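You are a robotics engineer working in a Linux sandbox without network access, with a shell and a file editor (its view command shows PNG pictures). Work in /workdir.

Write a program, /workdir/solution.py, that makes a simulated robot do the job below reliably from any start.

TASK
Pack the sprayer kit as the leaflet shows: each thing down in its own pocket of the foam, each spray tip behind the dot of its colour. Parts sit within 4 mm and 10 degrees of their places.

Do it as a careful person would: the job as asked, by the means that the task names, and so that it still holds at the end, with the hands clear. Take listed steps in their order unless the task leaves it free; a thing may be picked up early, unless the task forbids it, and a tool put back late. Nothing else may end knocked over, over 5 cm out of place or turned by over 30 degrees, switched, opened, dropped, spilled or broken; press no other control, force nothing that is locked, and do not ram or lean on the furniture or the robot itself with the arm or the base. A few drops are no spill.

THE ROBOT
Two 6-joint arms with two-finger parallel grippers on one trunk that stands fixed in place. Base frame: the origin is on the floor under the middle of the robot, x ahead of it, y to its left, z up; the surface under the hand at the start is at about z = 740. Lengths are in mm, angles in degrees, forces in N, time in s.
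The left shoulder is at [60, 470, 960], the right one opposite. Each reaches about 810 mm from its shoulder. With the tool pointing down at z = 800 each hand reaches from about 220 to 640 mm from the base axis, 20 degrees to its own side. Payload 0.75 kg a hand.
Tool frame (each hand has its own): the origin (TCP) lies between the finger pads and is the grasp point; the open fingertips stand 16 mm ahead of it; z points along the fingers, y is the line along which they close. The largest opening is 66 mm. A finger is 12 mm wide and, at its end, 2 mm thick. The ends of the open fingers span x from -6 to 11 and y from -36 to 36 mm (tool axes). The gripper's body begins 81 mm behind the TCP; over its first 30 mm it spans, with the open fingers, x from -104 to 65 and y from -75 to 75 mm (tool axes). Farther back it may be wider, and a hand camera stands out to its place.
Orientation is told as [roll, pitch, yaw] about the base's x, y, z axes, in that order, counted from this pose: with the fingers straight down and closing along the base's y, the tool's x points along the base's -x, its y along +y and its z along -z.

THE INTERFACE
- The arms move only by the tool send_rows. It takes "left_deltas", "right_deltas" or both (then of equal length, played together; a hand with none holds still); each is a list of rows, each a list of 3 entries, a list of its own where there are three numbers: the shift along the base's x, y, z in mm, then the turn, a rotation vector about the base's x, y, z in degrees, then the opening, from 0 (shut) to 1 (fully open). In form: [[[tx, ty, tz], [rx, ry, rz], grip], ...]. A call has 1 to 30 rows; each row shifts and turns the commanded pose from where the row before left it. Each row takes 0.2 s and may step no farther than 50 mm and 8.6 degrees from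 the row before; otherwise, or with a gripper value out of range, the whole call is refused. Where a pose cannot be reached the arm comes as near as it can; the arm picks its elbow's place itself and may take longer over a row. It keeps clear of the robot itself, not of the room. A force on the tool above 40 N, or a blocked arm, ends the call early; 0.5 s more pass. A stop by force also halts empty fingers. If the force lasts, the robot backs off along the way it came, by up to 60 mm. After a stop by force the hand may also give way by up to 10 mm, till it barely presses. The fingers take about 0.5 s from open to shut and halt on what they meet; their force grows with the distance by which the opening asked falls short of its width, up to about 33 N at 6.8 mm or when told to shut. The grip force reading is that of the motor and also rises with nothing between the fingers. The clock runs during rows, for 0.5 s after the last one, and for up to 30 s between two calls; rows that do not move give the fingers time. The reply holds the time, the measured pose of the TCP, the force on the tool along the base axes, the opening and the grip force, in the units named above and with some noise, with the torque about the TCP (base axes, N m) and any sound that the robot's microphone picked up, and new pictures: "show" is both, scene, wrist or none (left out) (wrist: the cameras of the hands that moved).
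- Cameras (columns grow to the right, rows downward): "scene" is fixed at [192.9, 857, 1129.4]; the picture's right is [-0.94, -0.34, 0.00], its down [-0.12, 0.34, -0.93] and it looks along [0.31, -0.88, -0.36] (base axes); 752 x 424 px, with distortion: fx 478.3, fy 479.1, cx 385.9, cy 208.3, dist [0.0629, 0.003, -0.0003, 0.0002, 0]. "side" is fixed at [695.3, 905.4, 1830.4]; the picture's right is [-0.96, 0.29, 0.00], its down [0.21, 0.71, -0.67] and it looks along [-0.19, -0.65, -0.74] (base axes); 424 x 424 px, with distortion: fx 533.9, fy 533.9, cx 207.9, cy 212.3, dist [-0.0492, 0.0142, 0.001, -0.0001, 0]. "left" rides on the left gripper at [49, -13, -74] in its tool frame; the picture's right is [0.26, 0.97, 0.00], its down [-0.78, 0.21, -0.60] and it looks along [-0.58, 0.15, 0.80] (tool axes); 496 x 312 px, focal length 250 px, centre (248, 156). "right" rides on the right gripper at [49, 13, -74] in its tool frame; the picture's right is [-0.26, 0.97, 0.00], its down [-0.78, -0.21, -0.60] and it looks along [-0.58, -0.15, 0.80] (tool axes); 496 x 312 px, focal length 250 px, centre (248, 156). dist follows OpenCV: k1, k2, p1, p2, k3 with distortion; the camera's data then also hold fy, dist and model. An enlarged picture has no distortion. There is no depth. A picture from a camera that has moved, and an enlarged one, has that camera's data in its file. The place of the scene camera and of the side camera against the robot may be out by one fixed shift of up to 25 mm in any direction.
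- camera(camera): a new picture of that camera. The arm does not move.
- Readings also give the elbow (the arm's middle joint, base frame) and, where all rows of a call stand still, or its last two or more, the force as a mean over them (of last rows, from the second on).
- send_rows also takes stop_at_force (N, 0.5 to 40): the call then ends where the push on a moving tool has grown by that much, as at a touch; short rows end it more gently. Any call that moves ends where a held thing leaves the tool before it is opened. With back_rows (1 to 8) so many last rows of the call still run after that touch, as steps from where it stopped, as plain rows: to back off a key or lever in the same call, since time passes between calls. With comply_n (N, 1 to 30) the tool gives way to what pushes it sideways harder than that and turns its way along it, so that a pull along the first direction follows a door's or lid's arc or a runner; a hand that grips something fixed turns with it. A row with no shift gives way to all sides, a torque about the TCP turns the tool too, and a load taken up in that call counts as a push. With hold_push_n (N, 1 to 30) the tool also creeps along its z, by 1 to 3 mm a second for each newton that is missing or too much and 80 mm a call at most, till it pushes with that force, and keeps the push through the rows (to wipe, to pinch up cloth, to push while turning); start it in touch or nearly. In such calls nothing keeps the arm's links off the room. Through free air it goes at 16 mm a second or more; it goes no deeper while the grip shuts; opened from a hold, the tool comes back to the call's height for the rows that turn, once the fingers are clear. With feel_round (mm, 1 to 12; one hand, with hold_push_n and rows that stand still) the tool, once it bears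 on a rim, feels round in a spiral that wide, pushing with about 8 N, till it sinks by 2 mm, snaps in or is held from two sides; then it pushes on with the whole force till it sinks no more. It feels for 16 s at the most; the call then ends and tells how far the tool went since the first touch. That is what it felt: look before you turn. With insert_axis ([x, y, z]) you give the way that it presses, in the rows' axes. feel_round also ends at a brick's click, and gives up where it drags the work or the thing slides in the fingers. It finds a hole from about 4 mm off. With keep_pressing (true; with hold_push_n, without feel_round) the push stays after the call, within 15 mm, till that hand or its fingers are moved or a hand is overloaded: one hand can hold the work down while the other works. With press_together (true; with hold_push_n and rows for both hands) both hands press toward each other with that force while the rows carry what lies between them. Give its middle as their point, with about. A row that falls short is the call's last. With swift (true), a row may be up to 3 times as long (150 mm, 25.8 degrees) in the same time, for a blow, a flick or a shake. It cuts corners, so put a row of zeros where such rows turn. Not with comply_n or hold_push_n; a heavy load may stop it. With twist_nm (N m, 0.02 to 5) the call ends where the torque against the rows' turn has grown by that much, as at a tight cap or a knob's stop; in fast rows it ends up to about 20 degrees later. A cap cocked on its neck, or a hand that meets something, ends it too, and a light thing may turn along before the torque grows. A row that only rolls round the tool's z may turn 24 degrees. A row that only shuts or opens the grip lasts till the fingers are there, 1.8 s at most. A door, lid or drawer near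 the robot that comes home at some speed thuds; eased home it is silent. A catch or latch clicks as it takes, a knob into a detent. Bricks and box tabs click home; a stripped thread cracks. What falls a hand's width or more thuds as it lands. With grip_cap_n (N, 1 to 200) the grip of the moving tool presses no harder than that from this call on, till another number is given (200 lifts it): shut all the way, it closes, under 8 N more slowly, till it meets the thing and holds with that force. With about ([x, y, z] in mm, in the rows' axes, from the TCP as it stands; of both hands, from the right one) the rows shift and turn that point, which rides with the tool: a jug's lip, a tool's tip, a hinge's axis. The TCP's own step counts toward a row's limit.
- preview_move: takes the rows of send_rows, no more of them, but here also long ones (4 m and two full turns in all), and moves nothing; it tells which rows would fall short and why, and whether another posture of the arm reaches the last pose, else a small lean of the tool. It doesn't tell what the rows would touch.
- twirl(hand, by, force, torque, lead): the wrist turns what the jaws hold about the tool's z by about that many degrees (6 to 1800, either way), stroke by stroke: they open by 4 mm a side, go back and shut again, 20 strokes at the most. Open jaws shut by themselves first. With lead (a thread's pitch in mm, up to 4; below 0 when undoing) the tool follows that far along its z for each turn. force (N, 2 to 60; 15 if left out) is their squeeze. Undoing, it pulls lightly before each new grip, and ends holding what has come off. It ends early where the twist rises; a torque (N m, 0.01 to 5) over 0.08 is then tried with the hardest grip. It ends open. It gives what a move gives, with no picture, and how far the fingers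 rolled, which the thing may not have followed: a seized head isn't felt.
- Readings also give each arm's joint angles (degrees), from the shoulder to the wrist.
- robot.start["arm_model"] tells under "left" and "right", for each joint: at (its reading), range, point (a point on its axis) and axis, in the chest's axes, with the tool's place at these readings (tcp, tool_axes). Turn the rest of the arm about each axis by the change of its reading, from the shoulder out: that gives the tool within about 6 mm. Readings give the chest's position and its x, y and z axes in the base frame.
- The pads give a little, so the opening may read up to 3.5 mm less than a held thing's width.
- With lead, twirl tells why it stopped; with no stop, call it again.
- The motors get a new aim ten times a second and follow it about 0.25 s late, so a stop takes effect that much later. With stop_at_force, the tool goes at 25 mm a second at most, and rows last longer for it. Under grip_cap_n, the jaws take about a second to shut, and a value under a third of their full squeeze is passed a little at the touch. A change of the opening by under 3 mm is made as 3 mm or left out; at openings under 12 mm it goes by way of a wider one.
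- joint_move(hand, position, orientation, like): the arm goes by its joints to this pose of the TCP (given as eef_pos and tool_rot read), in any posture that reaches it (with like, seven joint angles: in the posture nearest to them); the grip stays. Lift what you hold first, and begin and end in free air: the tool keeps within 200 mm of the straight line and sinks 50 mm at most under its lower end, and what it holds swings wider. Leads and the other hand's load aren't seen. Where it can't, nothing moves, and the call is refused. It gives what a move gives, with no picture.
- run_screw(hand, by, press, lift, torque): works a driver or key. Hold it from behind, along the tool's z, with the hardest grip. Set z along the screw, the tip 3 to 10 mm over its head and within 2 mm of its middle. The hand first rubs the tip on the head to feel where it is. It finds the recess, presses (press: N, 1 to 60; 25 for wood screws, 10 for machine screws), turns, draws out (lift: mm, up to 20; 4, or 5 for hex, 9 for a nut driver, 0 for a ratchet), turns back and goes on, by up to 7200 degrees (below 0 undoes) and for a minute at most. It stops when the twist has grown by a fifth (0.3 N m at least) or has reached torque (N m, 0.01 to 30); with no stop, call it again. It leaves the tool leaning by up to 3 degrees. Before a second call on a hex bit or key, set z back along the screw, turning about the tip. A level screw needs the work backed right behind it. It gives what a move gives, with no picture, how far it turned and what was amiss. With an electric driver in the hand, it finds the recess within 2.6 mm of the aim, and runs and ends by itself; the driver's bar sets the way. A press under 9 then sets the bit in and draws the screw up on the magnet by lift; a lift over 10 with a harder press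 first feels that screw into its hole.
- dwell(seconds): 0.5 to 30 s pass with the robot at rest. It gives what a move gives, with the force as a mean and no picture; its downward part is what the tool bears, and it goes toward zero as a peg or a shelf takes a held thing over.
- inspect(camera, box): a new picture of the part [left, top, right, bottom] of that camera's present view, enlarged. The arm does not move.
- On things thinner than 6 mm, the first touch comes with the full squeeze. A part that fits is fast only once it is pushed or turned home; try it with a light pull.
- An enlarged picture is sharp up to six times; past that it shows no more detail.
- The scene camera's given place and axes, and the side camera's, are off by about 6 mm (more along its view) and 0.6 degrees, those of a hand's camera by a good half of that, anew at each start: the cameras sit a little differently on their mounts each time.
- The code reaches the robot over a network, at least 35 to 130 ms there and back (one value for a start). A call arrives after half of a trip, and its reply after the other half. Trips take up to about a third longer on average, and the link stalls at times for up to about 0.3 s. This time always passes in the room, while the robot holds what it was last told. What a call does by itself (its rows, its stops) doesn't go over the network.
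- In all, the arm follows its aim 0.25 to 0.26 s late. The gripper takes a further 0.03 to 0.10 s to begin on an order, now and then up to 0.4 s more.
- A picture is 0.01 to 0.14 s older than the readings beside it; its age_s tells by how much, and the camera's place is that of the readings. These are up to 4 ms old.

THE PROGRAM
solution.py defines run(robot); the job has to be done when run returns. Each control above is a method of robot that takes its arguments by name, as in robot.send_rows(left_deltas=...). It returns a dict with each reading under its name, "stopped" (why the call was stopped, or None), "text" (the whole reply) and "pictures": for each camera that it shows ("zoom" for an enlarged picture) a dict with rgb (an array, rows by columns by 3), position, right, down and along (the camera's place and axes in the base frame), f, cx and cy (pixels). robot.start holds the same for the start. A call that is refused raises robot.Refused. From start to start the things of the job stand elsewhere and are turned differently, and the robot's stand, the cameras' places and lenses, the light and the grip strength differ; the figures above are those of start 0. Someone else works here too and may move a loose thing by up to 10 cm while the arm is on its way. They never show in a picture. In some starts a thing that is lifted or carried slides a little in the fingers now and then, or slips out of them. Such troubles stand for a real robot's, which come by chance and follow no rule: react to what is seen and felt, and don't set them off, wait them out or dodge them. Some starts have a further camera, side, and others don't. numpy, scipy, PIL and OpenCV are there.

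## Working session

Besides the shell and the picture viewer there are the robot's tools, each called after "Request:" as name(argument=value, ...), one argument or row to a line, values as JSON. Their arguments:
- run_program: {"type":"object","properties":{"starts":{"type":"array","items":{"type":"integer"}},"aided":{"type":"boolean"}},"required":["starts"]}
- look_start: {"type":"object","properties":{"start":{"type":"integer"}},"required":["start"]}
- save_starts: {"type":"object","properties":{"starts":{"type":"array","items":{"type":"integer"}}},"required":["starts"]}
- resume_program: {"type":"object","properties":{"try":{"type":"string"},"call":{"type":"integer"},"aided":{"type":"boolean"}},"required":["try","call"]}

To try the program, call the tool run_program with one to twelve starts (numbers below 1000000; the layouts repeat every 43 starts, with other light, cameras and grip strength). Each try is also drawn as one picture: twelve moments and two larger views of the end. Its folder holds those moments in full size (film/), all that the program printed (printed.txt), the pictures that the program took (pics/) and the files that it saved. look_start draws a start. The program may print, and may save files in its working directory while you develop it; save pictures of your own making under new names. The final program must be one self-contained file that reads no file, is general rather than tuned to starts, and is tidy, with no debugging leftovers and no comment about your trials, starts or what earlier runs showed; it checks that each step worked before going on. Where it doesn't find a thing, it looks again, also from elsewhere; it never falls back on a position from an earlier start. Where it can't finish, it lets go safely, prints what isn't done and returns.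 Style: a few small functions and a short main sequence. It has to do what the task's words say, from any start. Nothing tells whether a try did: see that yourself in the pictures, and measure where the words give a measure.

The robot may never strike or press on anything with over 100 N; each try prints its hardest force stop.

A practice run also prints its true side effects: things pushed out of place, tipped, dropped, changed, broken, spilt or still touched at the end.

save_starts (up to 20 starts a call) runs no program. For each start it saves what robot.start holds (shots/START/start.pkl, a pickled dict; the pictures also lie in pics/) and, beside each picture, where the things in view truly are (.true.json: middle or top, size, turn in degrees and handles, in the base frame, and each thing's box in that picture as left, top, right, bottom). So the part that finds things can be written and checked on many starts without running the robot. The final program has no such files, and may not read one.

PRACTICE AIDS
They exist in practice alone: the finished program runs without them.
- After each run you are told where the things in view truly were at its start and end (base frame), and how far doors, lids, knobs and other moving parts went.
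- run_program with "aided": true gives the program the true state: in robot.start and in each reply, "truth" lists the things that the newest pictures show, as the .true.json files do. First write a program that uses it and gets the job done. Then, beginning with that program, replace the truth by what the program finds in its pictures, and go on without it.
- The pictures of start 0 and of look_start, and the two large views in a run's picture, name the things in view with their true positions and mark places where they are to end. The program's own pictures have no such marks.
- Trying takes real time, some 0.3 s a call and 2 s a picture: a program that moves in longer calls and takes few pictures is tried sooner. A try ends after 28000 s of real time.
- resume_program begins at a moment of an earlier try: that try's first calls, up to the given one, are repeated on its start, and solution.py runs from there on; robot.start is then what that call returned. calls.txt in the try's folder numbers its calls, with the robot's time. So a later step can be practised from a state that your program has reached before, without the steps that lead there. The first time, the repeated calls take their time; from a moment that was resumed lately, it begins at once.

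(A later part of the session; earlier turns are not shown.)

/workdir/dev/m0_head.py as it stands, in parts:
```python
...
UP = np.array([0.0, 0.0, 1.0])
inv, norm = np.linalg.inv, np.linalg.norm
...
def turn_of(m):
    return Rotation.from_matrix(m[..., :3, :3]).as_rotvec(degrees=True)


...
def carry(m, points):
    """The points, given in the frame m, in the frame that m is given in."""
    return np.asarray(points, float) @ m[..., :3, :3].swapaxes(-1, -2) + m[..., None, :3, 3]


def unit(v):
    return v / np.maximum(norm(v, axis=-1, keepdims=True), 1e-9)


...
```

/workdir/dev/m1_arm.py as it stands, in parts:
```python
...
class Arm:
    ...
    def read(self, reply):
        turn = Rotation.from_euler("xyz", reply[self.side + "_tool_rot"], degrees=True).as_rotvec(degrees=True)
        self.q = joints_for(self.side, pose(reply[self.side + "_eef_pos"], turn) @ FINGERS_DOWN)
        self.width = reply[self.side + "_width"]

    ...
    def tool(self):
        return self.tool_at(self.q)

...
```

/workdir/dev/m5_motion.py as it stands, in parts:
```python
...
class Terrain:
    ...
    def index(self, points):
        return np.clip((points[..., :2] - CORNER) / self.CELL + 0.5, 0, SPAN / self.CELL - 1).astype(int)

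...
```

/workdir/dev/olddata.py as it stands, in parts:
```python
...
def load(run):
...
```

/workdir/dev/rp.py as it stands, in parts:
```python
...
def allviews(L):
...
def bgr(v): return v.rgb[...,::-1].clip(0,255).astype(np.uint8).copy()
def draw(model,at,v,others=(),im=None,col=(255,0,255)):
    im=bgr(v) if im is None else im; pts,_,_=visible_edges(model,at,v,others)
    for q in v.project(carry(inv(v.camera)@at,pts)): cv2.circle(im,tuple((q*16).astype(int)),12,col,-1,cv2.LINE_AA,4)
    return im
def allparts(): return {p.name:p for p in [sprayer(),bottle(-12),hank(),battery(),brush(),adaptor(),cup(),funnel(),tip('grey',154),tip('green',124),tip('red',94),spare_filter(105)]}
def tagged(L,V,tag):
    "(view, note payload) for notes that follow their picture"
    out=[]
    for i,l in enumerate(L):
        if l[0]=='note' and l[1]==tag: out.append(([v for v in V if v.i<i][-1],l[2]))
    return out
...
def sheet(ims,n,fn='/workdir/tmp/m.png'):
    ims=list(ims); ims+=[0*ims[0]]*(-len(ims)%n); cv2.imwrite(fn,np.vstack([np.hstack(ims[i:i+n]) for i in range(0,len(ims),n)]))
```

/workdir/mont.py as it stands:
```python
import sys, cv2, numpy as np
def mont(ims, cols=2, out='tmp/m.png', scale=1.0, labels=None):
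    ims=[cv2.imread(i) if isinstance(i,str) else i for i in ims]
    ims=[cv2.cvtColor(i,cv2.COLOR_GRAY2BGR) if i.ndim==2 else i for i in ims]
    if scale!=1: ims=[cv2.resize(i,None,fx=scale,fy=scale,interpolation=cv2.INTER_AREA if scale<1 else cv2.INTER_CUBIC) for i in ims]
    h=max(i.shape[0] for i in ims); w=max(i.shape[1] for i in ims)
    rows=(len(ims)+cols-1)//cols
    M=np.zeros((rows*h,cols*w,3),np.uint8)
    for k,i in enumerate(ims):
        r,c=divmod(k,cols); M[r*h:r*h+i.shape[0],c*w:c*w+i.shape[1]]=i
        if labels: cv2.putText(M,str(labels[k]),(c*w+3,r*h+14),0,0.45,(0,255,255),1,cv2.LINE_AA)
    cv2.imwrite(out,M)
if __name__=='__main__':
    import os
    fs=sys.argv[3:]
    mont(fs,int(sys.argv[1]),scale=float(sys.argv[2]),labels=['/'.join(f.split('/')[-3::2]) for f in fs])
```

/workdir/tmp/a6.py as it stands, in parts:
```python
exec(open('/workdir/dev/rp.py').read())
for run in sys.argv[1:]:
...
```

```bash
cd /workdir; ls runs/026_start16 runs/026_start16/film; ls runs/026_start16/pics | wc -l; du -sh runs; df -h . | tail -1; for s in 1 8 16 12; do echo == $s; grep -c . runs/026_start$s/say.txt; grep -v '^     ' runs/026_start$s/say.txt | grep 'cost\|drag\|TROUBLE\|tries [2-9]\|tries 1[0-9]\|q 0.[0-6][0-9] n [0-9]* \[' | cut -c1-130 | grep -v 'cost [0-9] total [0-9] '; done
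```

```text
runs/026_start16:
calls.txt
film
film.png
log.pkl
pics
printed.txt
say.txt
solution.py

runs/026_start16/film:
00_0s.png
01_53s.png
02_120s.png
03_263s.png
04_461s.png
05_734s.png
06_1004s.png
07_1237s.png
08_1531s.png
09_2147s.png
10_2645s.png
11_3228s.png
982
2.8G	runs
/dev/vda        252G  4.4G   77G   6% /
== 1
344
  grip 14.6/14.3 q 0.65 n 61 [ 0.3  0.3 -0.  -0.2 -0.2  0.2  0.4] [ 1.  -0.4  0.6]
battery right cost 20 total 20 lean 13 
  box  q 0.64 n 167 [ 0.6 -0.5 -0.5  0.1  0.1 -0.  -0.1]
== 8
433
  tries 12 spare 0.0
  check sprayer q 0.45 n 307 [ 0.2 -1.7 16.2  2.4  0.6  0.7 -0.2]
sprayer right cost 17 total 17 lean 16 
  held q 0.65 n 72 | q 0.66 n 74 [-0.   0.6  0.8  1.  -0.5  0.1  0.3]
battery right cost 10 total 54 lean 23 ('stop', array([ 480., -358.,  740.]), 0)
brush left cost 0 total 43 lean 10 ('stop', array([414.,  28., 799.]), 0)
adaptor right cost 15 total 15 lean 45 
  tries 12 spare 0.0
  tries 2 spare 0.0
grey tip right cost 0 total 43 lean 0 ('stop', array([210.,  46., 740.]), 0)
green tip right cost 12 total 12 lean 40 
  tries 3 spare 3.0
filter right cost 7 total 50 lean 40 ('stop', array([442., -10., 799.]), 0)
  close q 0.62 n 53 [0.3 0.6 0.2 0.4 0.4 0.9 0.5]
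  tries 2 spare 1.2
  box  q 0.69 n 207 [-0.7 -0.5 -0.  -0.   0.1  0.1  0. ]
== 16
350
sprayer left cost 2 total 343 lean 18 ('stop', array([492.3, 421.6, 737.2]), 3)
sprayer left cost 2 total 342 lean 2 ('stop', array([546.9, 349.3, 737.2]), 3)
drag [ 0. 80.  0.] right cost 2 [177.5 -18.5  65.6]
sprayer left cost 23 total 23 lean 48 
bottle left cost 7657 total inf lean 45 
drag [ -0. -40.   0.] right cost 2 [177.5 -18.5  65.6]
bottle left cost 0 total 48 lean 0 ('stop', array([408. ,  50.1, 740. ]), 0)
bottle left cost 0 total 43 lean 10 ('stop', array([408.1,  30. , 740. ]), 0)
cable hank left cost 0 total 45 lean 0 ('stop', array([412.,  40., 740.]), 0)
  held q 0.62 n 71 | q 0.63 n 71 [-0.  -0.   0.7 -0.1 -1.1  0.6  0.6]
adaptor right cost 33 total 33 lean 25 
  tries 3 spare 1.7
  check adaptor q 0.67 n 200 [-2.4  1.2  0.5  1.2  4.1  3.3  0.2]
funnel right cost 10 total 10 lean 45 
  tries 2 spare 0.0
  tries 2 spare 3.6
drag [  0. -40.  -0.] right cost 1 [177.5 -17.5  65.5]
== 12
379
sprayer left cost 13 total 13 lean 22 
  tries 4 spare 6.3
bottle left cost 0 total 43 lean 10 ('stop', array([365.9, -15.9, 799.2]), 0)
  tries 7 spare 0.0
```

View /workdir/runs/026_start16/film.png

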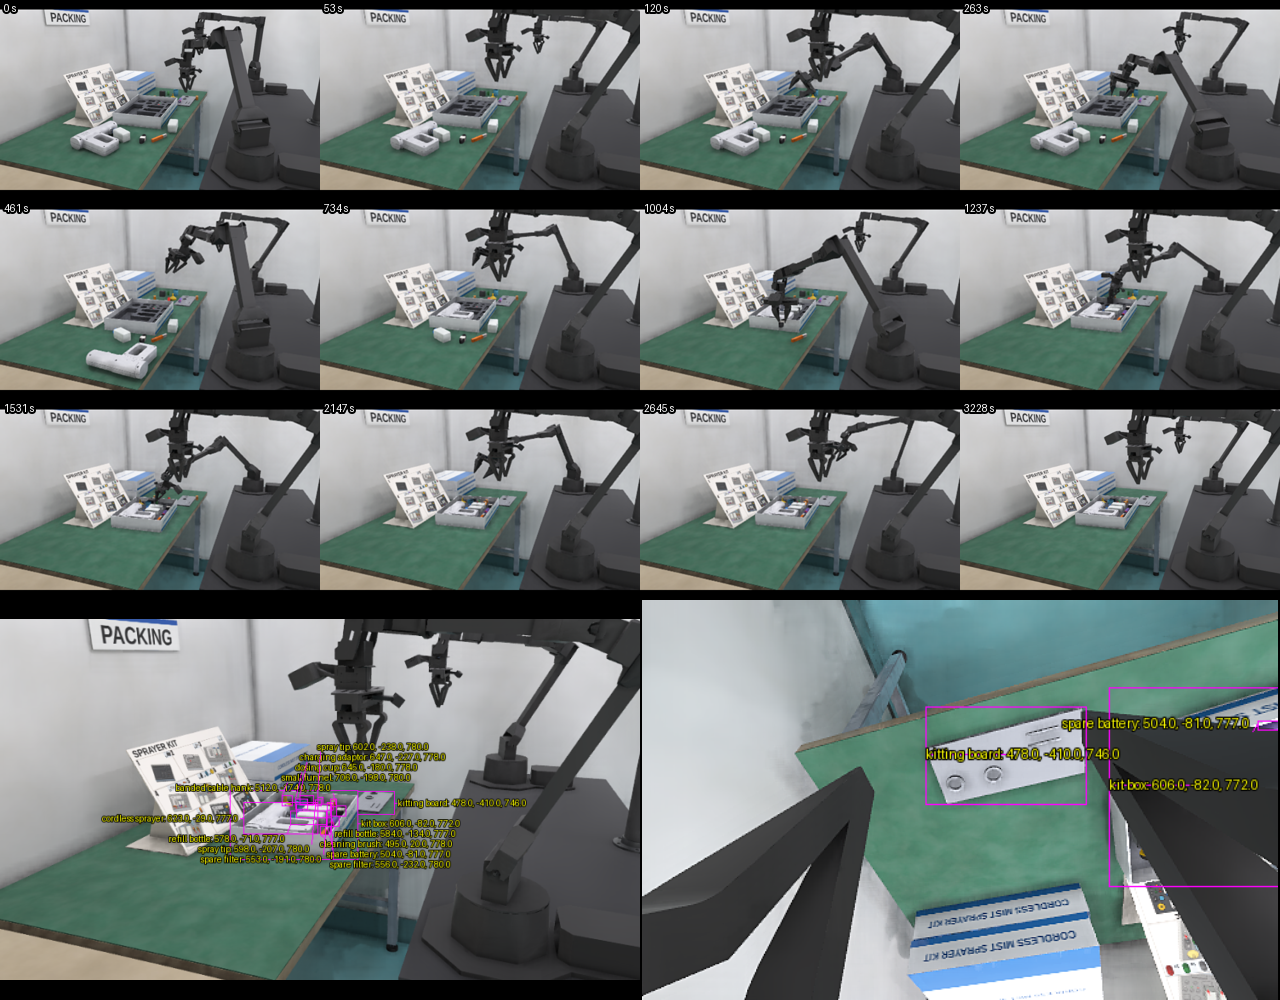

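```bash
cd /workdir && sed -n 17,62p runs/026_start8/say.txt | cut -c1-230; echo; grep -n -A48 '^adaptor right' runs/026_start8/say.txt | cut -c1-230 | cut -d- -f2-
```

```text
sprayer left cost 6 total 6 lean 12 
  close q 0.87 n 217 [-0.3  0.3  1.3 -0.1 -0.6 -0.1  0.7]
  close q 0.92 n 196 [-0.6 -0.1  0.7 -0.2 -0.3 -0.2  0.7]
  grip 14.4/14.3 q 0.93 n 64 [ 2.2 -0.4 -0.1 -0.1 -0.   0.3  1.1] [-0.9  0.1 -0.3]
  held q 0.93 n 64 | q 0.96 n 66 [-0.   0.1  1.5 -0.6  0.8 -0.4  1.6]
  held q 0.87 n 59 | q 0.91 n 62 [-2.6 -0.2 -0.4 -0.3 -1.   0.4  1.3]
  box  q 0.99 n 152 [ 0.  -0.1  0.2  0.   0.   0.   0.1]
  held q 0.90 n 62 | q 0.94 n 64 [-0.1  0.1  1.6 -0.5  1.1 -0.4  1.7]
  box  q 1.00 n 89 [-0.  -0.   0.   0.   0.   0.   0.1]
     (-0.1 -0.4 -33.5|0)(0.2 -0.3 -31.3|0)(-0.2 0.0 -29.2|0)(-0.1 -0.1 -26.6|0)(-0.3 0.5 -25.9|1)(-0.1 0.2 -23.6|1)(0.2 -0.6 -20.9|0)(0.1 -0.1 -19.4|1)(0.1 0.1 -18.4|2)(-0.3 0.4 -18.0|3)(-0.6 0.3 -16.8|4)(-0.2 0.5 -16.3|6)(-0.1 0.
  held q 0.88 n 61 | q 0.94 n 65 [-0.5  0.1  1.7 -0.   1.9 -0.2  1.8]
  box  q 0.99 n 87 [ 0.2  0.1  0.   0.   0.  -0.   0.1]
     (-1.0 0.3 -34.5|0)(-0.5 -0.0 -33.5|1)(-0.5 -0.2 -31.7|1)(-0.5 0.2 -31.5|3)(-0.5 0.5 -31.4|5)(-0.2 0.2 -29.9|5)(-0.3 0.3 -29.5|7)(-0.2 0.2 -28.4|8) [ -0.2   0.5 -27.2] [0.9 0.5 0.2]
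  held q 0.90 n 62 | q 0.93 n 64 [-0.5  0.2  1.7  0.1  2.1 -0.2  1.7]
  box  q 1.00 n 90 [-0.   0.1  0.1  0.   0.   0.   0.1]
     (-0.8 2.8 -44.1|0)(-1.6 3.9 -44.3|2)(-0.9 1.8 -38.9|0)(-0.1 0.1 -34.6|0)(-0.4 0.5 -34.4|2)(-0.7 0.9 -33.9|3)(-0.3 0.4 -32.2|4)(0.3 -0.5 -29.9|3)(0.3 -0.4 -29.8|5)(-0.5 0.7 -29.6|7) [ -0.6   1.1 -28.9] [ 1.6  0.8 -0.2]
  held q 0.90 n 62 | q 0.93 n 65 [-0.5  0.1  1.7  0.   2.2 -0.2  1.7]
  box  q 0.99 n 90 [ 0.  -0.2 -0.   0.   0.   0.   0.1]
     (-1.3 2.3 -41.2|0)(-0.8 1.1 -38.1|0)(-0.0 -0.3 -33.9|0)(0.1 -0.4 -32.7|1)(-0.1 -0.2 -31.3|1)(-0.2 0.1 -30.0|2)(-0.6 0.2 -29.1|3)(-0.2 -0.4 -27.1|3)(-0.2 -0.8 -25.3|3)(-0.1 -1.4 -21.7|2)(-0.4 -0.6 -20.1|2)(0.1 -0.9 -17.2|1)(0.
  held q 0.83 n 57 | q 0.94 n 65 [-0.5  0.2  1.7  0.2  2.5 -0.3  1.7]
  box  q 1.00 n 93 [ 0.1 -0.1 -0.1  0.   0.   0.   0.1]
     (-1.9 1.1 -40.0|0)(-0.9 -0.9 -35.5|0)(-0.9 -0.8 -35.1|2)(0.5 0.4 -33.5|2)(0.2 1.1 -32.2|3)(0.4 0.7 -30.3|3)(0.3 0.6 -29.0|4)(0.3 0.6 -26.8|3)(0.5 -0.2 -25.1|4)(0.7 -0.1 -22.9|3)(0.8 0.1 -21.1|4)(0.8 -0.5 -17.4|2)(0.7 0.1 -16.
  held q 0.68 n 47 | q 0.95 n 63 [-2.2 -0.2  0.3  0.4  3.4  0.7  1.2]
  box  q 1.00 n 92 [-0.1  0.2 -0.  -0.   0.  -0.   0.1]
     (1.0 1.2 -40.8|0)(0.0 1.6 -40.6|2)(0.1 0.0 -37.0|0)(-0.4 0.4 -36.7|2)(-0.8 1.1 -36.2|3)(-0.1 -0.4 -32.3|2)(-0.1 -0.3 -31.9|3)(-0.2 -0.1 -30.7|4)(-0.1 0.1 -27.5|3)(-0.4 0.4 -26.0|3)(-0.7 0.4 -24.1|3)(-0.8 0.4 -23.9|5)(-0.7 0.2
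  held q 0.73 n 48 | q 0.89 n 63 [ 1.5  0.1  1.5 -1.9  0.2 -0.8  1.7]
  box  q 1.00 n 88 [-0.1 -0.2 -0.   0.  -0.   0.   0.1]
     (-2.9 1.5 -41.5|0)(-1.7 1.7 -40.1|1)(-0.2 0.3 -36.4|0)(-0.3 0.5 -36.0|2)(-0.4 0.6 -34.5|2)(0.1 -0.3 -31.4|1)(0.8 -0.3 -29.7|1)(0.8 -0.2 -29.3|3)(0.9 0.3 -27.9|4)(0.3 0.9 -27.5|5)(0.4 0.8 -25.0|5)(0.2 1.1 -24.3|6)(0.6 -0.4 -21
  held q 0.91 n 64 | q 0.96 n 70 [-1.1 -0.   0.   0.5  0.4  0.4  1.9]
  box  q 1.00 n 97 [ 0.1  0.1  0.1 -0.  -0.  -0.   0.1]
     (-0.8 1.9 -40.7|0)(-0.0 1.4 -37.6|0)(1.1 -0.0 -32.7|0)(1.1 -0.0 -31.9|1)(0.9 0.3 -31.7|3)(0.6 0.7 -30.3|4)(0.4 0.8 -28.6|4)(0.3 -0.0 -25.8|3)(0.8 -0.3 -22.8|2)(0.3 -0.6 -20.5|2)(0.0 -0.2 -19.8|3)(-1.1 0.5 -19.5|5)(-1.2 0.5 -1
  held q 0.90 n 64 | q 0.93 n 65 [-0.7 -0.1 -0.  -0.2  0.2  0.4  1.8]
  box  q 0.96 n 93 [-0.1 -0.  -0.1  0.  -0.   0.   0.1]
     (0.6 0.7 -38.1|0)(0.5 0.8 -35.9|0)(-0.3 0.7 -35.2|1)(-0.5 1.0 -34.9|3)(0.2 -0.4 -31.0|1)(0.0 -0.7 -29.5|2)(0.0 -1.0 -28.4|3)(0.1 -1.2 -25.1|1)(-0.2 -0.5 -24.8|3)(0.0 -0.5 -22.2|2)(0.1 -1.0 -19.3|1)(-0.3 -0.5 -17.8|2)(-0.5 -0.
  held q 0.92 n 65 | q 0.92 n 68 [-0.8  0.  -0.1  0.5  1.   0.3  1.8]
  box  q 1.00 n 99 [-0.  -0.  -0.1  0.   0.   0.   0.1]
     (-0.3 0.5 -34.5|0)(0.3 -0.2 -31.6|0)(0.1 0.3 -31.6|2)(0.3 0.1 -30.2|3)(0.2 0.4 -29.5|4)(0.1 0.8 -29.2|6)(-0.2 1.3 -28.3|7)(0.6 0.3 -26.0|6) [  0.4   0.7 -25.9] [0.7 0.3 0.4]
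  held q 0.90 n 64 | q 0.93 n 70 [-1.2 -0.  -0.   0.4  1.   0.3  1.9]
  box  q 0.98 n 95 [ 0.2 -0.1 -0.2  0.  -0.   0.   0.1]
     (-0.8 1.1 -39.4|0)(-1.4 1.5 -38.8|1)(-2.1 3.1 -38.2|3)(-0.5 0.2 -31.1|0)(-0.1 -0.5 -28.6|0)(-0.1 -0.4 -28.3|2)(0.0 -0.2 -26.7|2)(-0.3 0.3 -26.3|4)(-0.6 0.5 -26.0|5)(-1.1 0.6 -25.4|7)(-0.7 0.1 -22.5|6)(-0.3 -0.2 -20.9|6)(-0.3 
  held q 0.93 n 65 | q 0.89 n 68 [-0.9  0.  -0.   0.4  0.9  0.4  1.9]
  box  q 1.00 n 97 [-0.2 -0.2  0.2  0.   0.  -0.   0.1]
     (-0.2 2.1 -37.4|0)(-0.3 0.3 -34.2|0)(-0.1 -0.4 -31.6|0)(-0.3 0.0 -31.4|2)(-0.2 -0.3 -29.3|2)(-0.5 0.3 -29.5|4)(-0.5 -0.4 -27.2|4)(-0.0 -0.7 -25.3|4)(-0.1 -0.6 -25.3|6)(-0.1 -0.5 -25.3|8) [ -0.2  -0.4 -25.4] [ 0.4  0.3 -0.1]
  tries 12 spare 0.0
  box  q 0.90 n 566 [-0.2  0.2 -0.1  0.  -0.  -0.   0. ]
  box  q 0.85 n 552 [-0.2  0.3  0.  -0.1 -0.1  0.   0. ]

176:adaptor right cost 15 total 15 lean 45 
  rivals [154, 125, 129, 125]
  close q 0.99 n 156 [ 0.3 -0.  -0.6  0.4  0.5 -0.7 -0.1]
  rivals [157, 103, 133, 103]
  close q 1.00 n 157 [-0.1  0.  -0.4 -0.1  0.1  0.1  0.1]
  grip 38.8/40.0 q 0.84 n 103 [-1.  -1.2 -0.   0.  -0.1 -0.2  0. ] [0.2 0.9 0.6]
  held q 0.96 n 117 | q 0.95 n 118 [-0.3 -0.   0.5  0.1  0.2  0.1  0.3]
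  held q 0.71 n 87 | q 0.94 n 117 [-0.3  0.1  0.2  0.2  4.9  0.3 -0.4]
  box  q 0.98 n 196 [-0.2  0.9  0.1  0.  -0.1  0.1  0.1]
  held q 0.90 n 113 | q 0.89 n 111 [ 0.1 -0.3 -0.3  0.4 -0.1  0.2 -0.8]
  box  q 1.00 n 209 [-0.2  0.   0.1  0.  -0.1  0.   0.1]
     (0.6 0.3 -25.7|0)(1.0 1.1 -22.2|0)(0.7 0.7 -19.2|0)(-0.0 -0.6 -19.1|2)(-0.0 -0.8 -18.9|4)(-0.1 -0.9 -18.9|6)(-0.1 -1.6 -18.8|8) [ -0.5  -2.4 -18.1] [-1.  -0.1  0.1]
  held q 0.88 n 111 | q 0.85 n 106 [ 0.2 -0.4 -0.1 -0.1 -0.   0.2 -0.9]
  box  q 0.98 n 216 [ 0.1 -0.3  0.3  0.  -0.1  0.   0.1]
     (0.8 0.7 -29.3|0)(0.9 0.7 -28.9|2)(0.6 0.0 -24.8|0)(0.5 -0.2 -24.7|2)(1.1 0.5 -21.0|0)(0.7 0.3 -18.4|0)(-0.3 -0.4 -18.0|2)(-0.5 -0.8 -18.0|4)(-1.7 -1.9 -18.0|6)(-1.7 -1.8 -18.0|8) [ -1.7  -1.8 -17.9] [-1.1 -0.1  0.3]
  held q 0.82 n 103 | q 0.82 n 102 [ 0.1 -0.3  0.2  0.2  0.2  0.2 -0.7]
  box  q 0.99 n 208 [-0.2 -0.   0.   0.  -0.1 -0.   0.1]
     (0.6 0.9 -24.0|0)(0.5 1.0 -23.8|2)(0.5 0.9 -23.9|4)(-0.2 0.1 -24.3|6)(-0.0 0.1 -22.3|6)(-0.4 -0.0 -21.8|8) [ -0.8  -0.6 -20.9] [-0.2  0.3  0.3]
  held q 0.90 n 114 | q 0.91 n 114 [ 0.1 -0.4  0.2 -0.2  0.2  0.1 -0.8]
  box  q 1.00 n 214 [-0.2  0.   0.5  0.  -0.1 -0.   0.1]
     (0.2 -1.0 -37.6|0)(0.2 -1.2 -35.9|0)(-0.0 -1.3 -36.0|2)(0.4 -0.4 -31.0|0)(0.2 -0.3 -30.1|1)(-0.1 -0.8 -30.2|3)(0.1 0.1 -28.1|3)(-0.3 -0.2 -27.5|5)(0.2 -0.1 -26.1|5)(-0.1 -0.3 -25.0|6)(-0.3 -0.3 -24.4|7)(0.1 0.2 -21.5|7)(0
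  held q 0.89 n 112 | q 0.92 n 115 [ 0.1 -0.2  0.3  0.1  0.2  0.2 -0.8]
  box  q 1.00 n 220 [-0.1 -0.1  0.   0.  -0.1  0.   0.1]
     (0.2 0.1 -27.2|0)(0.1 -0.2 -27.2|2)(0.2 -0.3 -27.0|4)(0.2 -0.1 -24.9|4)(0.3 -0.4 -24.7|5)(0.1 -0.5 -22.6|5)(0.2 -0.2 -18.4|3)(-0.2 -0.7 -18.4|5)(-0.5 -1.0 -18.6|7) [ -0.8  -1.3 -18.4] [-1.2 -0.   0.4]
  held q 0.88 n 111 | q 0.90 n 112 [ 0.3 -0.4  0.1  0.3  0.1  0.3 -1. ]
  box  q 1.00 n 211 [-0.2 -0.   0.1  0.  -0.1 -0.   0.1]
     (0.6 1.0 -27.1|0)(0.5 0.9 -27.2|2)(-0.9 -0.3 -25.2|2)(-1.1 -0.7 -25.4|4)(-0.9 -0.4 -23.2|4)(-0.2 0.4 -20.7|4)(-0.6 -0.1 -20.6|5)(-0.8 -0.4 -20.3|7) [ -0.8  -0.5 -20.3] [-0.7  0.4  0. ]
  held q 0.87 n 110 | q 0.90 n 112 [ 0.1 -0.4  0.3  0.2  0.2  0.3 -0.8]
  box  q 0.98 n 209 [-0.2 -0.1  0.2  0.  -0.1 -0.   0.1]
     (-1.4 -3.3 -36.7|0)(-0.7 -2.8 -32.4|0)(1.6 0.5 -21.7|0)(0.6 1.0 -21.1|1)(-0.1 0.5 -22.6|5)(-0.4 0.5 -22.8|7) [ -0.8  -0.3 -23.5] [-0.9  0.4 -0. ]
  held q 0.99 n 124 | q 0.94 n 117 [ 2.7  0.3 -2.4 -0.2  0.3  0.  -0.1]
  box  q 1.00 n 243 [-0.   0.3  0.1  0.  -0.1  0.   0.1]
     (-0.4 0.1 -25.8|0)(-0.7 -0.3 -26.3|2)(0.2 1.0 -21.9|0)(0.2 1.0 -22.1|2)(0.6 0.3 -22.4|5)(0.2 -0.0 -23.3|8) [  0.1  -0.4 -23.8] [-0.3  0.1  0.2]
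  held q 0.89 n 112 | q 0.88 n 111 [-0.3 -0.1  0.9  0.2  0.2  0.4 -0.6]
  box  q 0.99 n 215 [-0.3 -0.2  0.1  0.  -0.1 -0.   0.1]
     (-0.8 -2.7 -37.2|0)(-0.9 -1.7 -34.6|0)(0.0 -0.3 -28.4|0)(-0.0 0.1 -26.1|0)(-0.4 0.4 -25.9|2)(-0.6 0.1 -26.6|4)(-0.6 0.1 -26.5|6) [ -1.5  -0.9 -26.8] [-1.   0.3 -0. ]
  held q 0.87 n 110 | q 0.82 n 103 [ 1.  -0.1 -0.1 -0.2  0.1  0.1 -0. ]
  box  q 0.94 n 212 [ 0.2 -0.4  0.1  0.  -0.1 -0.   0.1]
     (-0.7 -2.4 -36.3|0)(0.5 -0.9 -31.2|0)(0.8 -1.1 -29.6|0)(0.9 -1.2 -29.1|2)(1.1 0.5 -24.9|0)(1.0 0.5 -24.8|2)(1.5 0.8 -20.8|0)(0.2 0.7 -20.8|2)(-0.3 0.2 -20.7|4)(-0.8 -0.5 -20.6|6)(-1.7 -1.0 -18.3|5)(-2.1 -1.3 -17.8|7) [ -2
  held q 0.90 n 113 | q 0.90 n 112 [-0.3 -0.1  1.1  0.5  0.2  0.6 -0.6]
  box  q 1.00 n 211 [-0.1 -0.1  0.1  0.  -0.1  0.   0.1]
     (-0.2 -0.5 -28.8|0)(0.0 0.7 -24.9|0)(0.3 1.0 -24.2|1)(-0.3 0.2 -22.7|2)(-0.2 -0.4 -22.8|4)(-0.0 -0.8 -22.5|6)(0.2 -0.5 -20.6|6)(0.1 -0.6 -20.6|8) [ -0.1  -0.9 -20.6] [-0.8  0.1  0. ]
  held q 0.86 n 108 | q 0.90 n 111 [ 0.1 -0.2  0.5  0.8  0.2  0.6 -0.8]
  box  q 1.00 n 216 [-0.2  0.2 -0.1  0.  -0.1 -0.   0.1]
     (-0.3 -1.4 -37.5|0)(-0.1 -1.2 -34.8|0)(0.1 -1.8 -33.5|1)(0.7 -1.2 -30.2|0)(1.1 -0.9 -28.0|0)(2.2 0.5 -22.9|0)(0.9 0.7 -23.0|2)(0.0 -0.4 -22.7|4)(0.1 -0.3 -20.2|3)(0.1 -0.4 -18.7|4)(0.1 -0.3 -18.4|5)(0.0 -0.6 -18.4|7) [ -0
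  tries 12 spare 0.0
  box  q 1.00 n 256 [-0.5  0.1  0.2  0.  -0.  -0.   0.1]
  box  q 0.94 n 314 [-0.3 -0.4  0.5  0.  -0.  -0.1  0.1]
  box  q 0.95 n 423 [ 0.5 -0.2  0.4  0.1 -0.1  0.  -0. ]
```

```bash
cd /workdir && sed -n 17,62p runs/026_start8/say.txt | grep '^     ' | rev | cut -c1-130 | rev; sed -n 62,90p runs/026_start8/say.txt | cut -c1-200; grep -A12 -n 'tries 12' runs/026_start8/say.txt | tail -9 | cut -c1-150; echo; grep -B22 'tries 7' runs/026_start12/say.txt | rev | cut -c1-130 | rev
```

```text
  box  q 0.85 n 552 [-0.2  0.3  0.  -0.1 -0.1  0.   0. ]
  box  q 0.88 n 556 [ 0.1 -0.1 -0.3 -0.   0.1  0.   0.1]
  check sprayer q 0.45 n 307 [ 0.2 -1.7 16.2  2.4  0.6  0.7 -0.2]
  box  q 0.90 n 796 [-0.   0.  -0.1 -0.  -0.  -0.   0. ]
  box  q 0.89 n 647 [-0.1  0.5  0.4 -0.  -0.1  0.   0. ]
  box  q 0.91 n 622 [-0.  -0.5 -0.1  0.  -0.  -0.1  0. ]
  box  q 0.85 n 829 [ 0.2 -0.5 -0.1  0.1  0.   0.   0. ]
  box  q 0.92 n 761 [ 0.1  0.1 -0.4  0.  -0.   0.   0. ]
  check sprayer q 0.92 n 1481 [-1.3  1.6 24.   8.4 -7.9  1.4  0.2]
sprayer right cost 17 total 17 lean 16 
  close q 0.86 n 240 [-0.6 -0.5  0.1  0.3 -0.   0.   0.4]
  close q 0.86 n 211 [0.4 0.1 0.2 0.2 0.1 0.1 0.4]
  grip 14.4/14.3 q 0.71 n 73 [-0.2 -1.1 -0.   0.1  0.  -0.3  0.4] [ 0.  -0.9  0.6]
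  held q 0.64 n 70 | q 0.75 n 83 [-0.1  0.8  1.2  1.4 -0.5 -0.1  0.5]
  held q 0.65 n 72 | q 0.66 n 74 [-0.   0.6  0.8  1.  -0.5  0.1  0.3]
  box  q 0.95 n 111 [-0.6  0.2 -0.   0.  -0.   0.1 -0. ]
  held q 0.65 n 72 | q 0.71 n 77 [ 0.6  0.   1.1  0.6 -1.2 -0.5  1.2]
  box  q 1.00 n 65 [ 0.1 -0.4  0.   0.   0.  -0.   0.1]
     (1.7 0.9 -29.8|0)(2.1 1.5 -27.0|0)(0.9 0.1 -23.2|0)(0.7 0.1 -21.3|0)(0.7 0.2 -19.8|1)(0.5 -0.1 -18.0|1)(0.6 0.3 -16.0|1)(-0.3 0.3 -13.4|0)(-0.9 -0.4 -13.0|2)(-1.0 -1.2 -12.6|3)(-1.3 -1.3 -10.7|3)
  tries 1 spare 1.0
  box  q 0.94 n 723 [ 0.   0.3  0.1  0.  -0.  -0.1 -0.1]
  box  q 0.90 n 514 [ 0.1  0.5  0.1 -0.1 -0.  -0.  -0.1]
  box  q 0.86 n 747 [-0.1 -0.6 -0.2  0.   0.1  0.  -0. ]
  check sprayer q 0.90 n 601 [ 0.2 -0.8  0.9  0.1  0.3  0.4  0.1]
bottle left cost 3 total 3 lean 25 
  close q 1.00 n 123 [ 0.1  0.3 -0.3  0.   0.9  0.2  0.1]
  close q 1.00 n 125 [-0.   0.1  0.1  0.1  0.5 -0.   0.1]
  grip 42.9/44.2 q 0.99 n 91 [-0.   0.3  0.1 -0.1 -0.1  0.1  0.5] [-0.3  0.8  0.3]
  held q 1.00 n 92 | q 1.00 n 87 [ 0.2  0.  -0.5  0.6  0.3  0.2  0. ]
225-  rivals [189, 68, 141, 81]
226-  check adaptor q 0.83 n 237 [ 0.7 -0.5  0.3  0.8 -0.6 -0.1  0.1]
227-cup right cost 4 total 4 lean 35 
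228-  rivals [203, 133]
229-  close q 1.00 n 203 [ 0.2 -0.9  0.2 -0.7 -0.9  4.6  0. ]
230-  rivals [195, 133]
231-  close q 0.98 n 199 [-0.2  0.4  0.1  0.3  0.6  0.5 -0.1]
232-  grip 35.3/37.0 q 0.92 n 96 [ 1.9  0.   0.   0.  -0.   0.7  0.4] [ 3.  -0.6  1. ]
233-  held q 0.87 n 90 | q 0.89 n 90 [ 0.2  0.1 -0.4  0.4  2.1  0.2 -0. ]
bash: rev: command not found
bash: rev: command not found
bash: rev: command not found
bash: rev: command not found
```

```bash
cd /workdir && cat > tmp/a7.py <<'E'
exec(open('/workdir/dev/rp.py').read())
L=pickle.load(open('/workdir/runs/026_start8/log.pkl','rb'))
b,V=allviews(L); P=allparts(); ims=[]
H=[(v,n) for v,n in tagged(L,V,'held') if n[0]=='sprayer']
G=[(v,n) for v,n in tagged(L,V,'grip') if n[0]=='sprayer']
for v,n in [G[0],H[0],H[2],H[-1]]:
    ims.append(cv2.resize(draw(P['sprayer'],n[2] if n is G[0][1] else n[1],v,im=cv2.convertScaleAbs(bgr(v),alpha=1.2)),None,fx=1.5,fy=1.5))
v,n=tagged(L,V,'check')[1]; i=V.index(v)
for w in V[i-4:i-2]: ims.append(cv2.resize(draw(P['sprayer'],n[2],w),None,fx=1.5,fy=1.5))
sheet(ims,2)
E
python3 tmp/a7.py
```

```text
(no output)
```

```bash
cd /workdir && tl(){ awk '{n=length($0); print (n>130? substr($0,n-129):$0)}'; }; sed -n 17,62p runs/026_start8/say.txt | grep '^     ' | tl;  echo; grep -B22 'tries 7' runs/026_start12/say.txt | tl
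```

```text
19.4|1)(0.1 0.1 -18.4|2)(-0.3 0.4 -18.0|3)(-0.6 0.3 -16.8|4)(-0.2 0.5 -16.3|6)(-0.1 0.5 -16.3|8) [ -0.1   0.5 -16.3] [0.4 0.7 0. ]
1.7|1)(-0.5 0.2 -31.5|3)(-0.5 0.5 -31.4|5)(-0.2 0.2 -29.9|5)(-0.3 0.3 -29.5|7)(-0.2 0.2 -28.4|8) [ -0.2   0.5 -27.2] [0.9 0.5 0.2]
|2)(-0.7 0.9 -33.9|3)(-0.3 0.4 -32.2|4)(0.3 -0.5 -29.9|3)(0.3 -0.4 -29.8|5)(-0.5 0.7 -29.6|7) [ -0.6   1.1 -28.9] [ 1.6  0.8 -0.2]
|2)(-0.4 -0.6 -20.1|2)(0.1 -0.9 -17.2|1)(0.0 -0.7 -17.1|3)(0.0 -0.6 -17.1|5)(1.0 1.1 -16.1|6) [  1.    1.1 -16. ] [ 0.6  0.4 -0. ]
 -22.9|3)(0.8 0.1 -21.1|4)(0.8 -0.5 -17.4|2)(0.7 0.1 -16.3|3)(0.2 0.3 -16.1|5)(-0.8 0.5 -15.8|6) [ -0.9   0.5 -15.7] [0.4 0.5 0.1]
3)(-0.7 0.4 -24.1|3)(-0.8 0.4 -23.9|5)(-0.7 0.2 -22.2|5)(-0.9 0.1 -21.0|6)(-0.8 -0.3 -19.4|7) [ -0.9  -0.2 -19.1] [ 1.5  0.6 -0.1]
 -25.0|5)(0.2 1.1 -24.3|6)(0.6 -0.4 -21.0|5)(0.5 -0.2 -20.5|6)(0.4 0.2 -18.6|6)(0.1 0.3 -17.3|7) [  0.1   0.6 -16.6] [1.2 0.8 0.1]
2.8|2)(0.3 -0.6 -20.5|2)(0.0 -0.2 -19.8|3)(-1.1 0.5 -19.5|5)(-1.2 0.5 -19.3|7)(-1.6 0.0 -17.1|6) [ -1.7   0.  -17.1] [0.8 0.5 0. ]
)(0.1 -1.0 -19.3|1)(-0.3 -0.5 -17.8|2)(-0.5 -0.2 -17.6|4)(-0.8 0.1 -16.5|5)(-0.2 1.0 -16.3|6) [ -0.1   1.7 -16.2] [ 0.7  0.4 -0.2]
3 -31.6|2)(0.3 0.1 -30.2|3)(0.2 0.4 -29.5|4)(0.1 0.8 -29.2|6)(-0.2 1.3 -28.3|7)(0.6 0.3 -26.0|6) [  0.4   0.7 -25.9] [0.7 0.3 0.4]
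.3|4)(-0.6 0.5 -26.0|5)(-1.1 0.6 -25.4|7)(-0.7 0.1 -22.5|6)(-0.3 -0.2 -20.9|6)(-0.3 0.1 -20.3|8) [ -0.4   0.2 -20. ] [1.1 0.8 0. ]
-0.5 0.3 -29.5|4)(-0.5 -0.4 -27.2|4)(-0.0 -0.7 -25.3|4)(-0.1 -0.6 -25.3|6)(-0.1 -0.5 -25.3|8) [ -0.2  -0.4 -25.4] [ 0.4  0.3 -0.1]

  box  q 0.95 n 200 [ 0.   0.1 -0.2 -0.   0.  -0.  -0.1]
  held q 0.95 n 72 | q 0.89 n 68 [-0.3  0.1  0.7 -0.6  0.3 -0.1 -0.2]
  box  q 0.88 n 141 [ 0.2  0.2 -0.5  0.  -0.   0.  -0. ]
8.2|3)(-0.8 -1.0 -6.0|3)(-0.8 -0.9 -3.5|2)(-0.9 -1.0 -3.3|4)(-1.1 -1.2 -3.0|6)(-1.1 -1.0 -3.0|8) [-1.1 -1.1 -2.9] [-0.6  0.1  0.1]
  held q 0.94 n 72 | q 0.87 n 67 [-0.2  0.3  0.8 -0.3 -0.2  0.1 -0.2]
  box  q 0.90 n 130 [-0.5  0.1 -0.4  0.  -0.   0.  -0.1]
 -7.0|0)(-0.4 0.1 -6.1|2)(-0.2 0.3 -3.9|1)(-0.3 -0.2 -3.4|3)(-0.6 -0.7 -3.3|5)(-0.7 -0.7 -3.2|7) [-0.7 -0.4 -2.9] [-0.6  0.4  0.5]
  held q 0.81 n 63 | q 0.90 n 74 [-1.5 -0.   2.9 -2.3  2.1 -1.3 -0. ]
  box  q 0.88 n 129 [-0.1 -0.  -0.5  0.  -0.   0.  -0.1]
.4 0.2 -7.0|0)(0.5 0.3 -5.1|0)(0.5 0.4 -3.3|1)(0.4 0.4 -3.2|3)(0.2 0.2 -3.1|4)(-0.3 -0.4 -3.2|7) [-0.8 -1.  -2.9] [-0.7 -0.   0.5]
  held q 0.92 n 70 | q 0.85 n 67 [-0.4  0.1  1.2 -0.9 -0.  -0.4 -0.1]
  box  q 0.89 n 131 [-0.2 -0.2 -0.2 -0.  -0.  -0.  -0. ]
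2.4 -1.5 -19.1|3)(-2.8 -1.8 -18.6|4)(-2.5 -1.6 -17.2|5)(-1.1 -0.9 -14.9|5)(-1.1 -1.3 -14.7|7) [ -1.1  -1.3 -14.6] [-1.1  0.9  0.3]
  held q 0.87 n 66 | q 0.88 n 72 [-1.5 -0.2  3.  -2.5  1.9 -1.7  0. ]
  box  q 0.89 n 131 [-0.   0.3 -0.4  0.  -0.  -0.  -0.1]
6 -6.5|0)(-0.5 0.5 -4.9|0)(-0.2 0.5 -3.1|1)(-0.2 0.3 -3.1|3)(-0.4 -0.1 -2.8|4)(-1.0 -0.6 -2.8|6) [-1.2 -0.9 -2.7] [-1.1  0.5  0.7]
  held q 0.70 n 54 | q 0.95 n 79 [-2.  -0.2  3.9 -1.6  3.  -0.9 -0. ]
  box  q 0.90 n 130 [-0.1 -0.1 -0.5  0.  -0.  -0.  -0.1]
1.1 -0.7 -13.9|3)(-1.6 -1.1 -12.1|3)(-2.2 -1.7 -11.2|4)(-2.4 -1.7 -11.0|6)(-1.9 -1.6 -10.5|8) [ -1.7  -1.7 -10.3] [-1.   0.5  0.2]
  held q 0.80 n 66 | q 0.93 n 76 [-0.1 -0.5 -0.1 -2.6  0.1 -1.8  0. ]
  box  q 0.91 n 155 [-0.2 -0.1 -0.4  0.  -0.   0.  -0.1]
 -0.1 -13.3|0)(0.3 -0.4 -11.1|0)(0.8 -0.1 -8.3|0)(0.8 -0.1 -6.3|0)(0.5 -0.3 -4.3|0)(0.6 0.0 -2.2|0) [0.5 0.5 0.9] [-0.   0.3 -0.1]
  tries 7 spare 0.0
```

View /workdir/tmp/m.png

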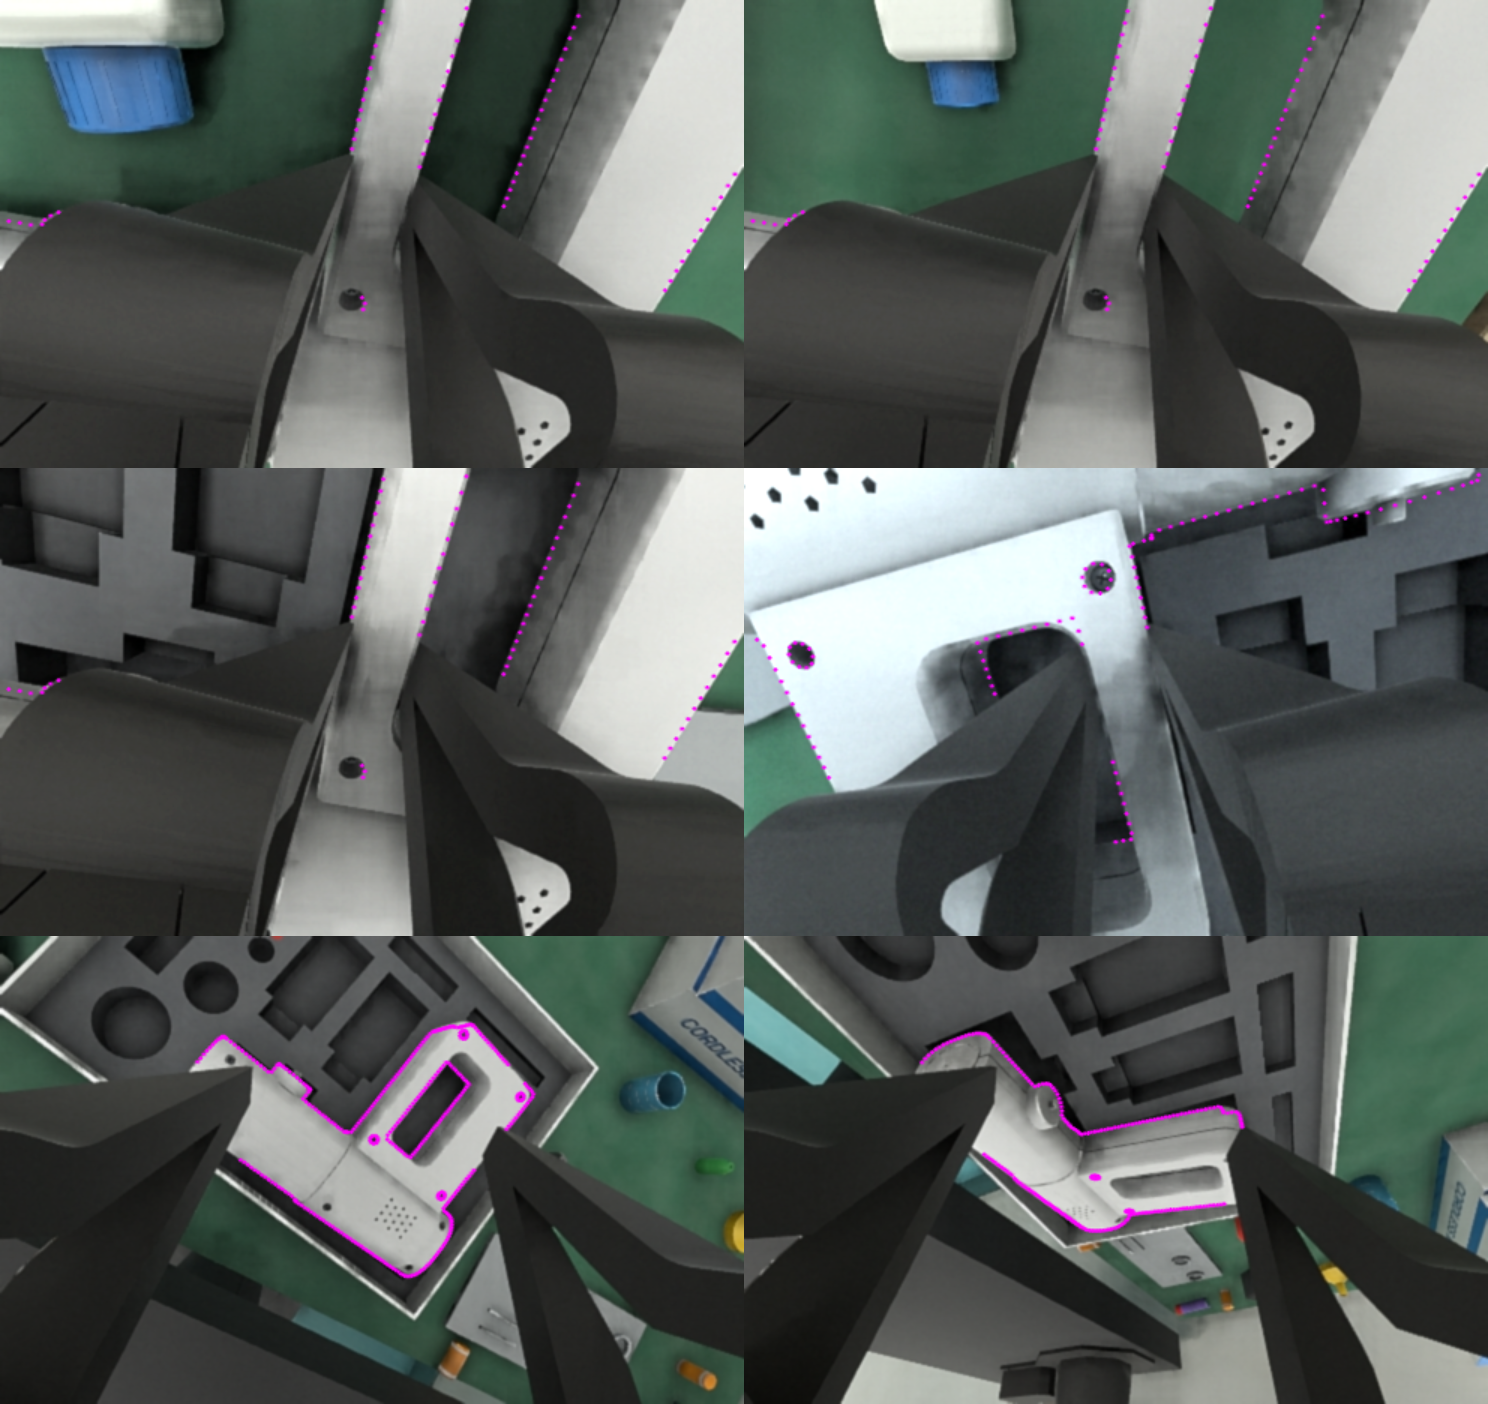

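```bash
cd /workdir && cat > tmp/a8.py <<'E'
exec(open('/workdir/dev/rp.py').read())
import collections
D=collections.defaultdict(list)
for f in sorted(glob.glob('/workdir/runs/026_*/log.pkl'))+['/workdir/runs/024_start15/log.pkl']:
    L=pickle.load(open(f,'rb')); b,V=allviews(L); P=allparts()
    for v,n in tagged(L,V,'grip'):
        p=P[n[0]]; h=unit(np.cross(v.tool[:3,1],UP)); g=v.tool[:3,3]
        d=carry(n[2]@inv(n[1]),[g])[0]-g
        D[n[0].split()[-1]].append((d@h,d@v.tool[:3,1],turn_of(n[2]@inv(n[1]))[2]))
    del L,V
for k,d in D.items():
    d=np.array(d); print(k,len(d),'mean',d.mean(0),'std',d.std(0),d[:,0].round(1))
E
python3 tmp/a8.py
```

```text
sprayer 11 mean [0.24 0.14 0.16] std [0.82 0.62 0.23] [-0.2 -0.1 -0.1 -0.1 -0.3  1.1 -0.7  2.1 -0.2  1.2 -0.1]
bottle 14 mean [ 0.15  0.58 -0.13] std [0.39 1.02 0.23] [ 0.4  0.2 -0.5  1.  -0.1 -0.1 -0.2  0.5 -0.2  0.  -0.1  0.7  0.3  0.3]
hank 6 mean [ 0.01 -0.83  0.32] std [0.45 0.63 0.36] [-0.1 -0.3  0.9 -0.4  0.3 -0.3]
battery 7 mean [ 0.21  0.15 -0.06] std [0.18 0.99 0.19] [ 0.5 -0.   0.3  0.3  0.2  0.2 -0.1]
brush 8 mean [ 0.33 -0.32  0.03] std [0.66 1.18 0.25] [ 1.   0.1  1.7  0.6 -0.1 -0.1 -0.  -0.5]
adaptor 6 mean [ 0.16  0.35 -0.1 ] std [0.52 0.76 0.33] [-0.4  0.5  1.1 -0.4 -0.1  0.2]
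cup 6 mean [-0.12 -0.37  0.45] std [1.04 1.1  1.05] [-0.3 -0.4 -0.  -1.9  0.2  1.7]
funnel 5 mean [-0.35  1.29  0.08] std [0.19 0.78 0.54] [-0.1 -0.7 -0.3 -0.4 -0.3]
tip 20 mean [-0.02 -0.06 -0.39] std [0.42 1.11 0.9 ] [ 0.2 -0.4 -0.2 -0.1 -0.3  0.2  0.   0.3 -0.1  0.1 -0.2  0.  -0.2  1.4 -0.4 -0.3 -0.4  0.5 -0.3 -0.3]
filter 13 mean [-0.23 -0.22  0.75] std [0.52 0.97 0.84] [-0.3 -0.1 -0.4 -0.5 -0.6  0.1  0.1 -1.3 -0.3 -0.1 -0.5  1.1 -0.1]
```

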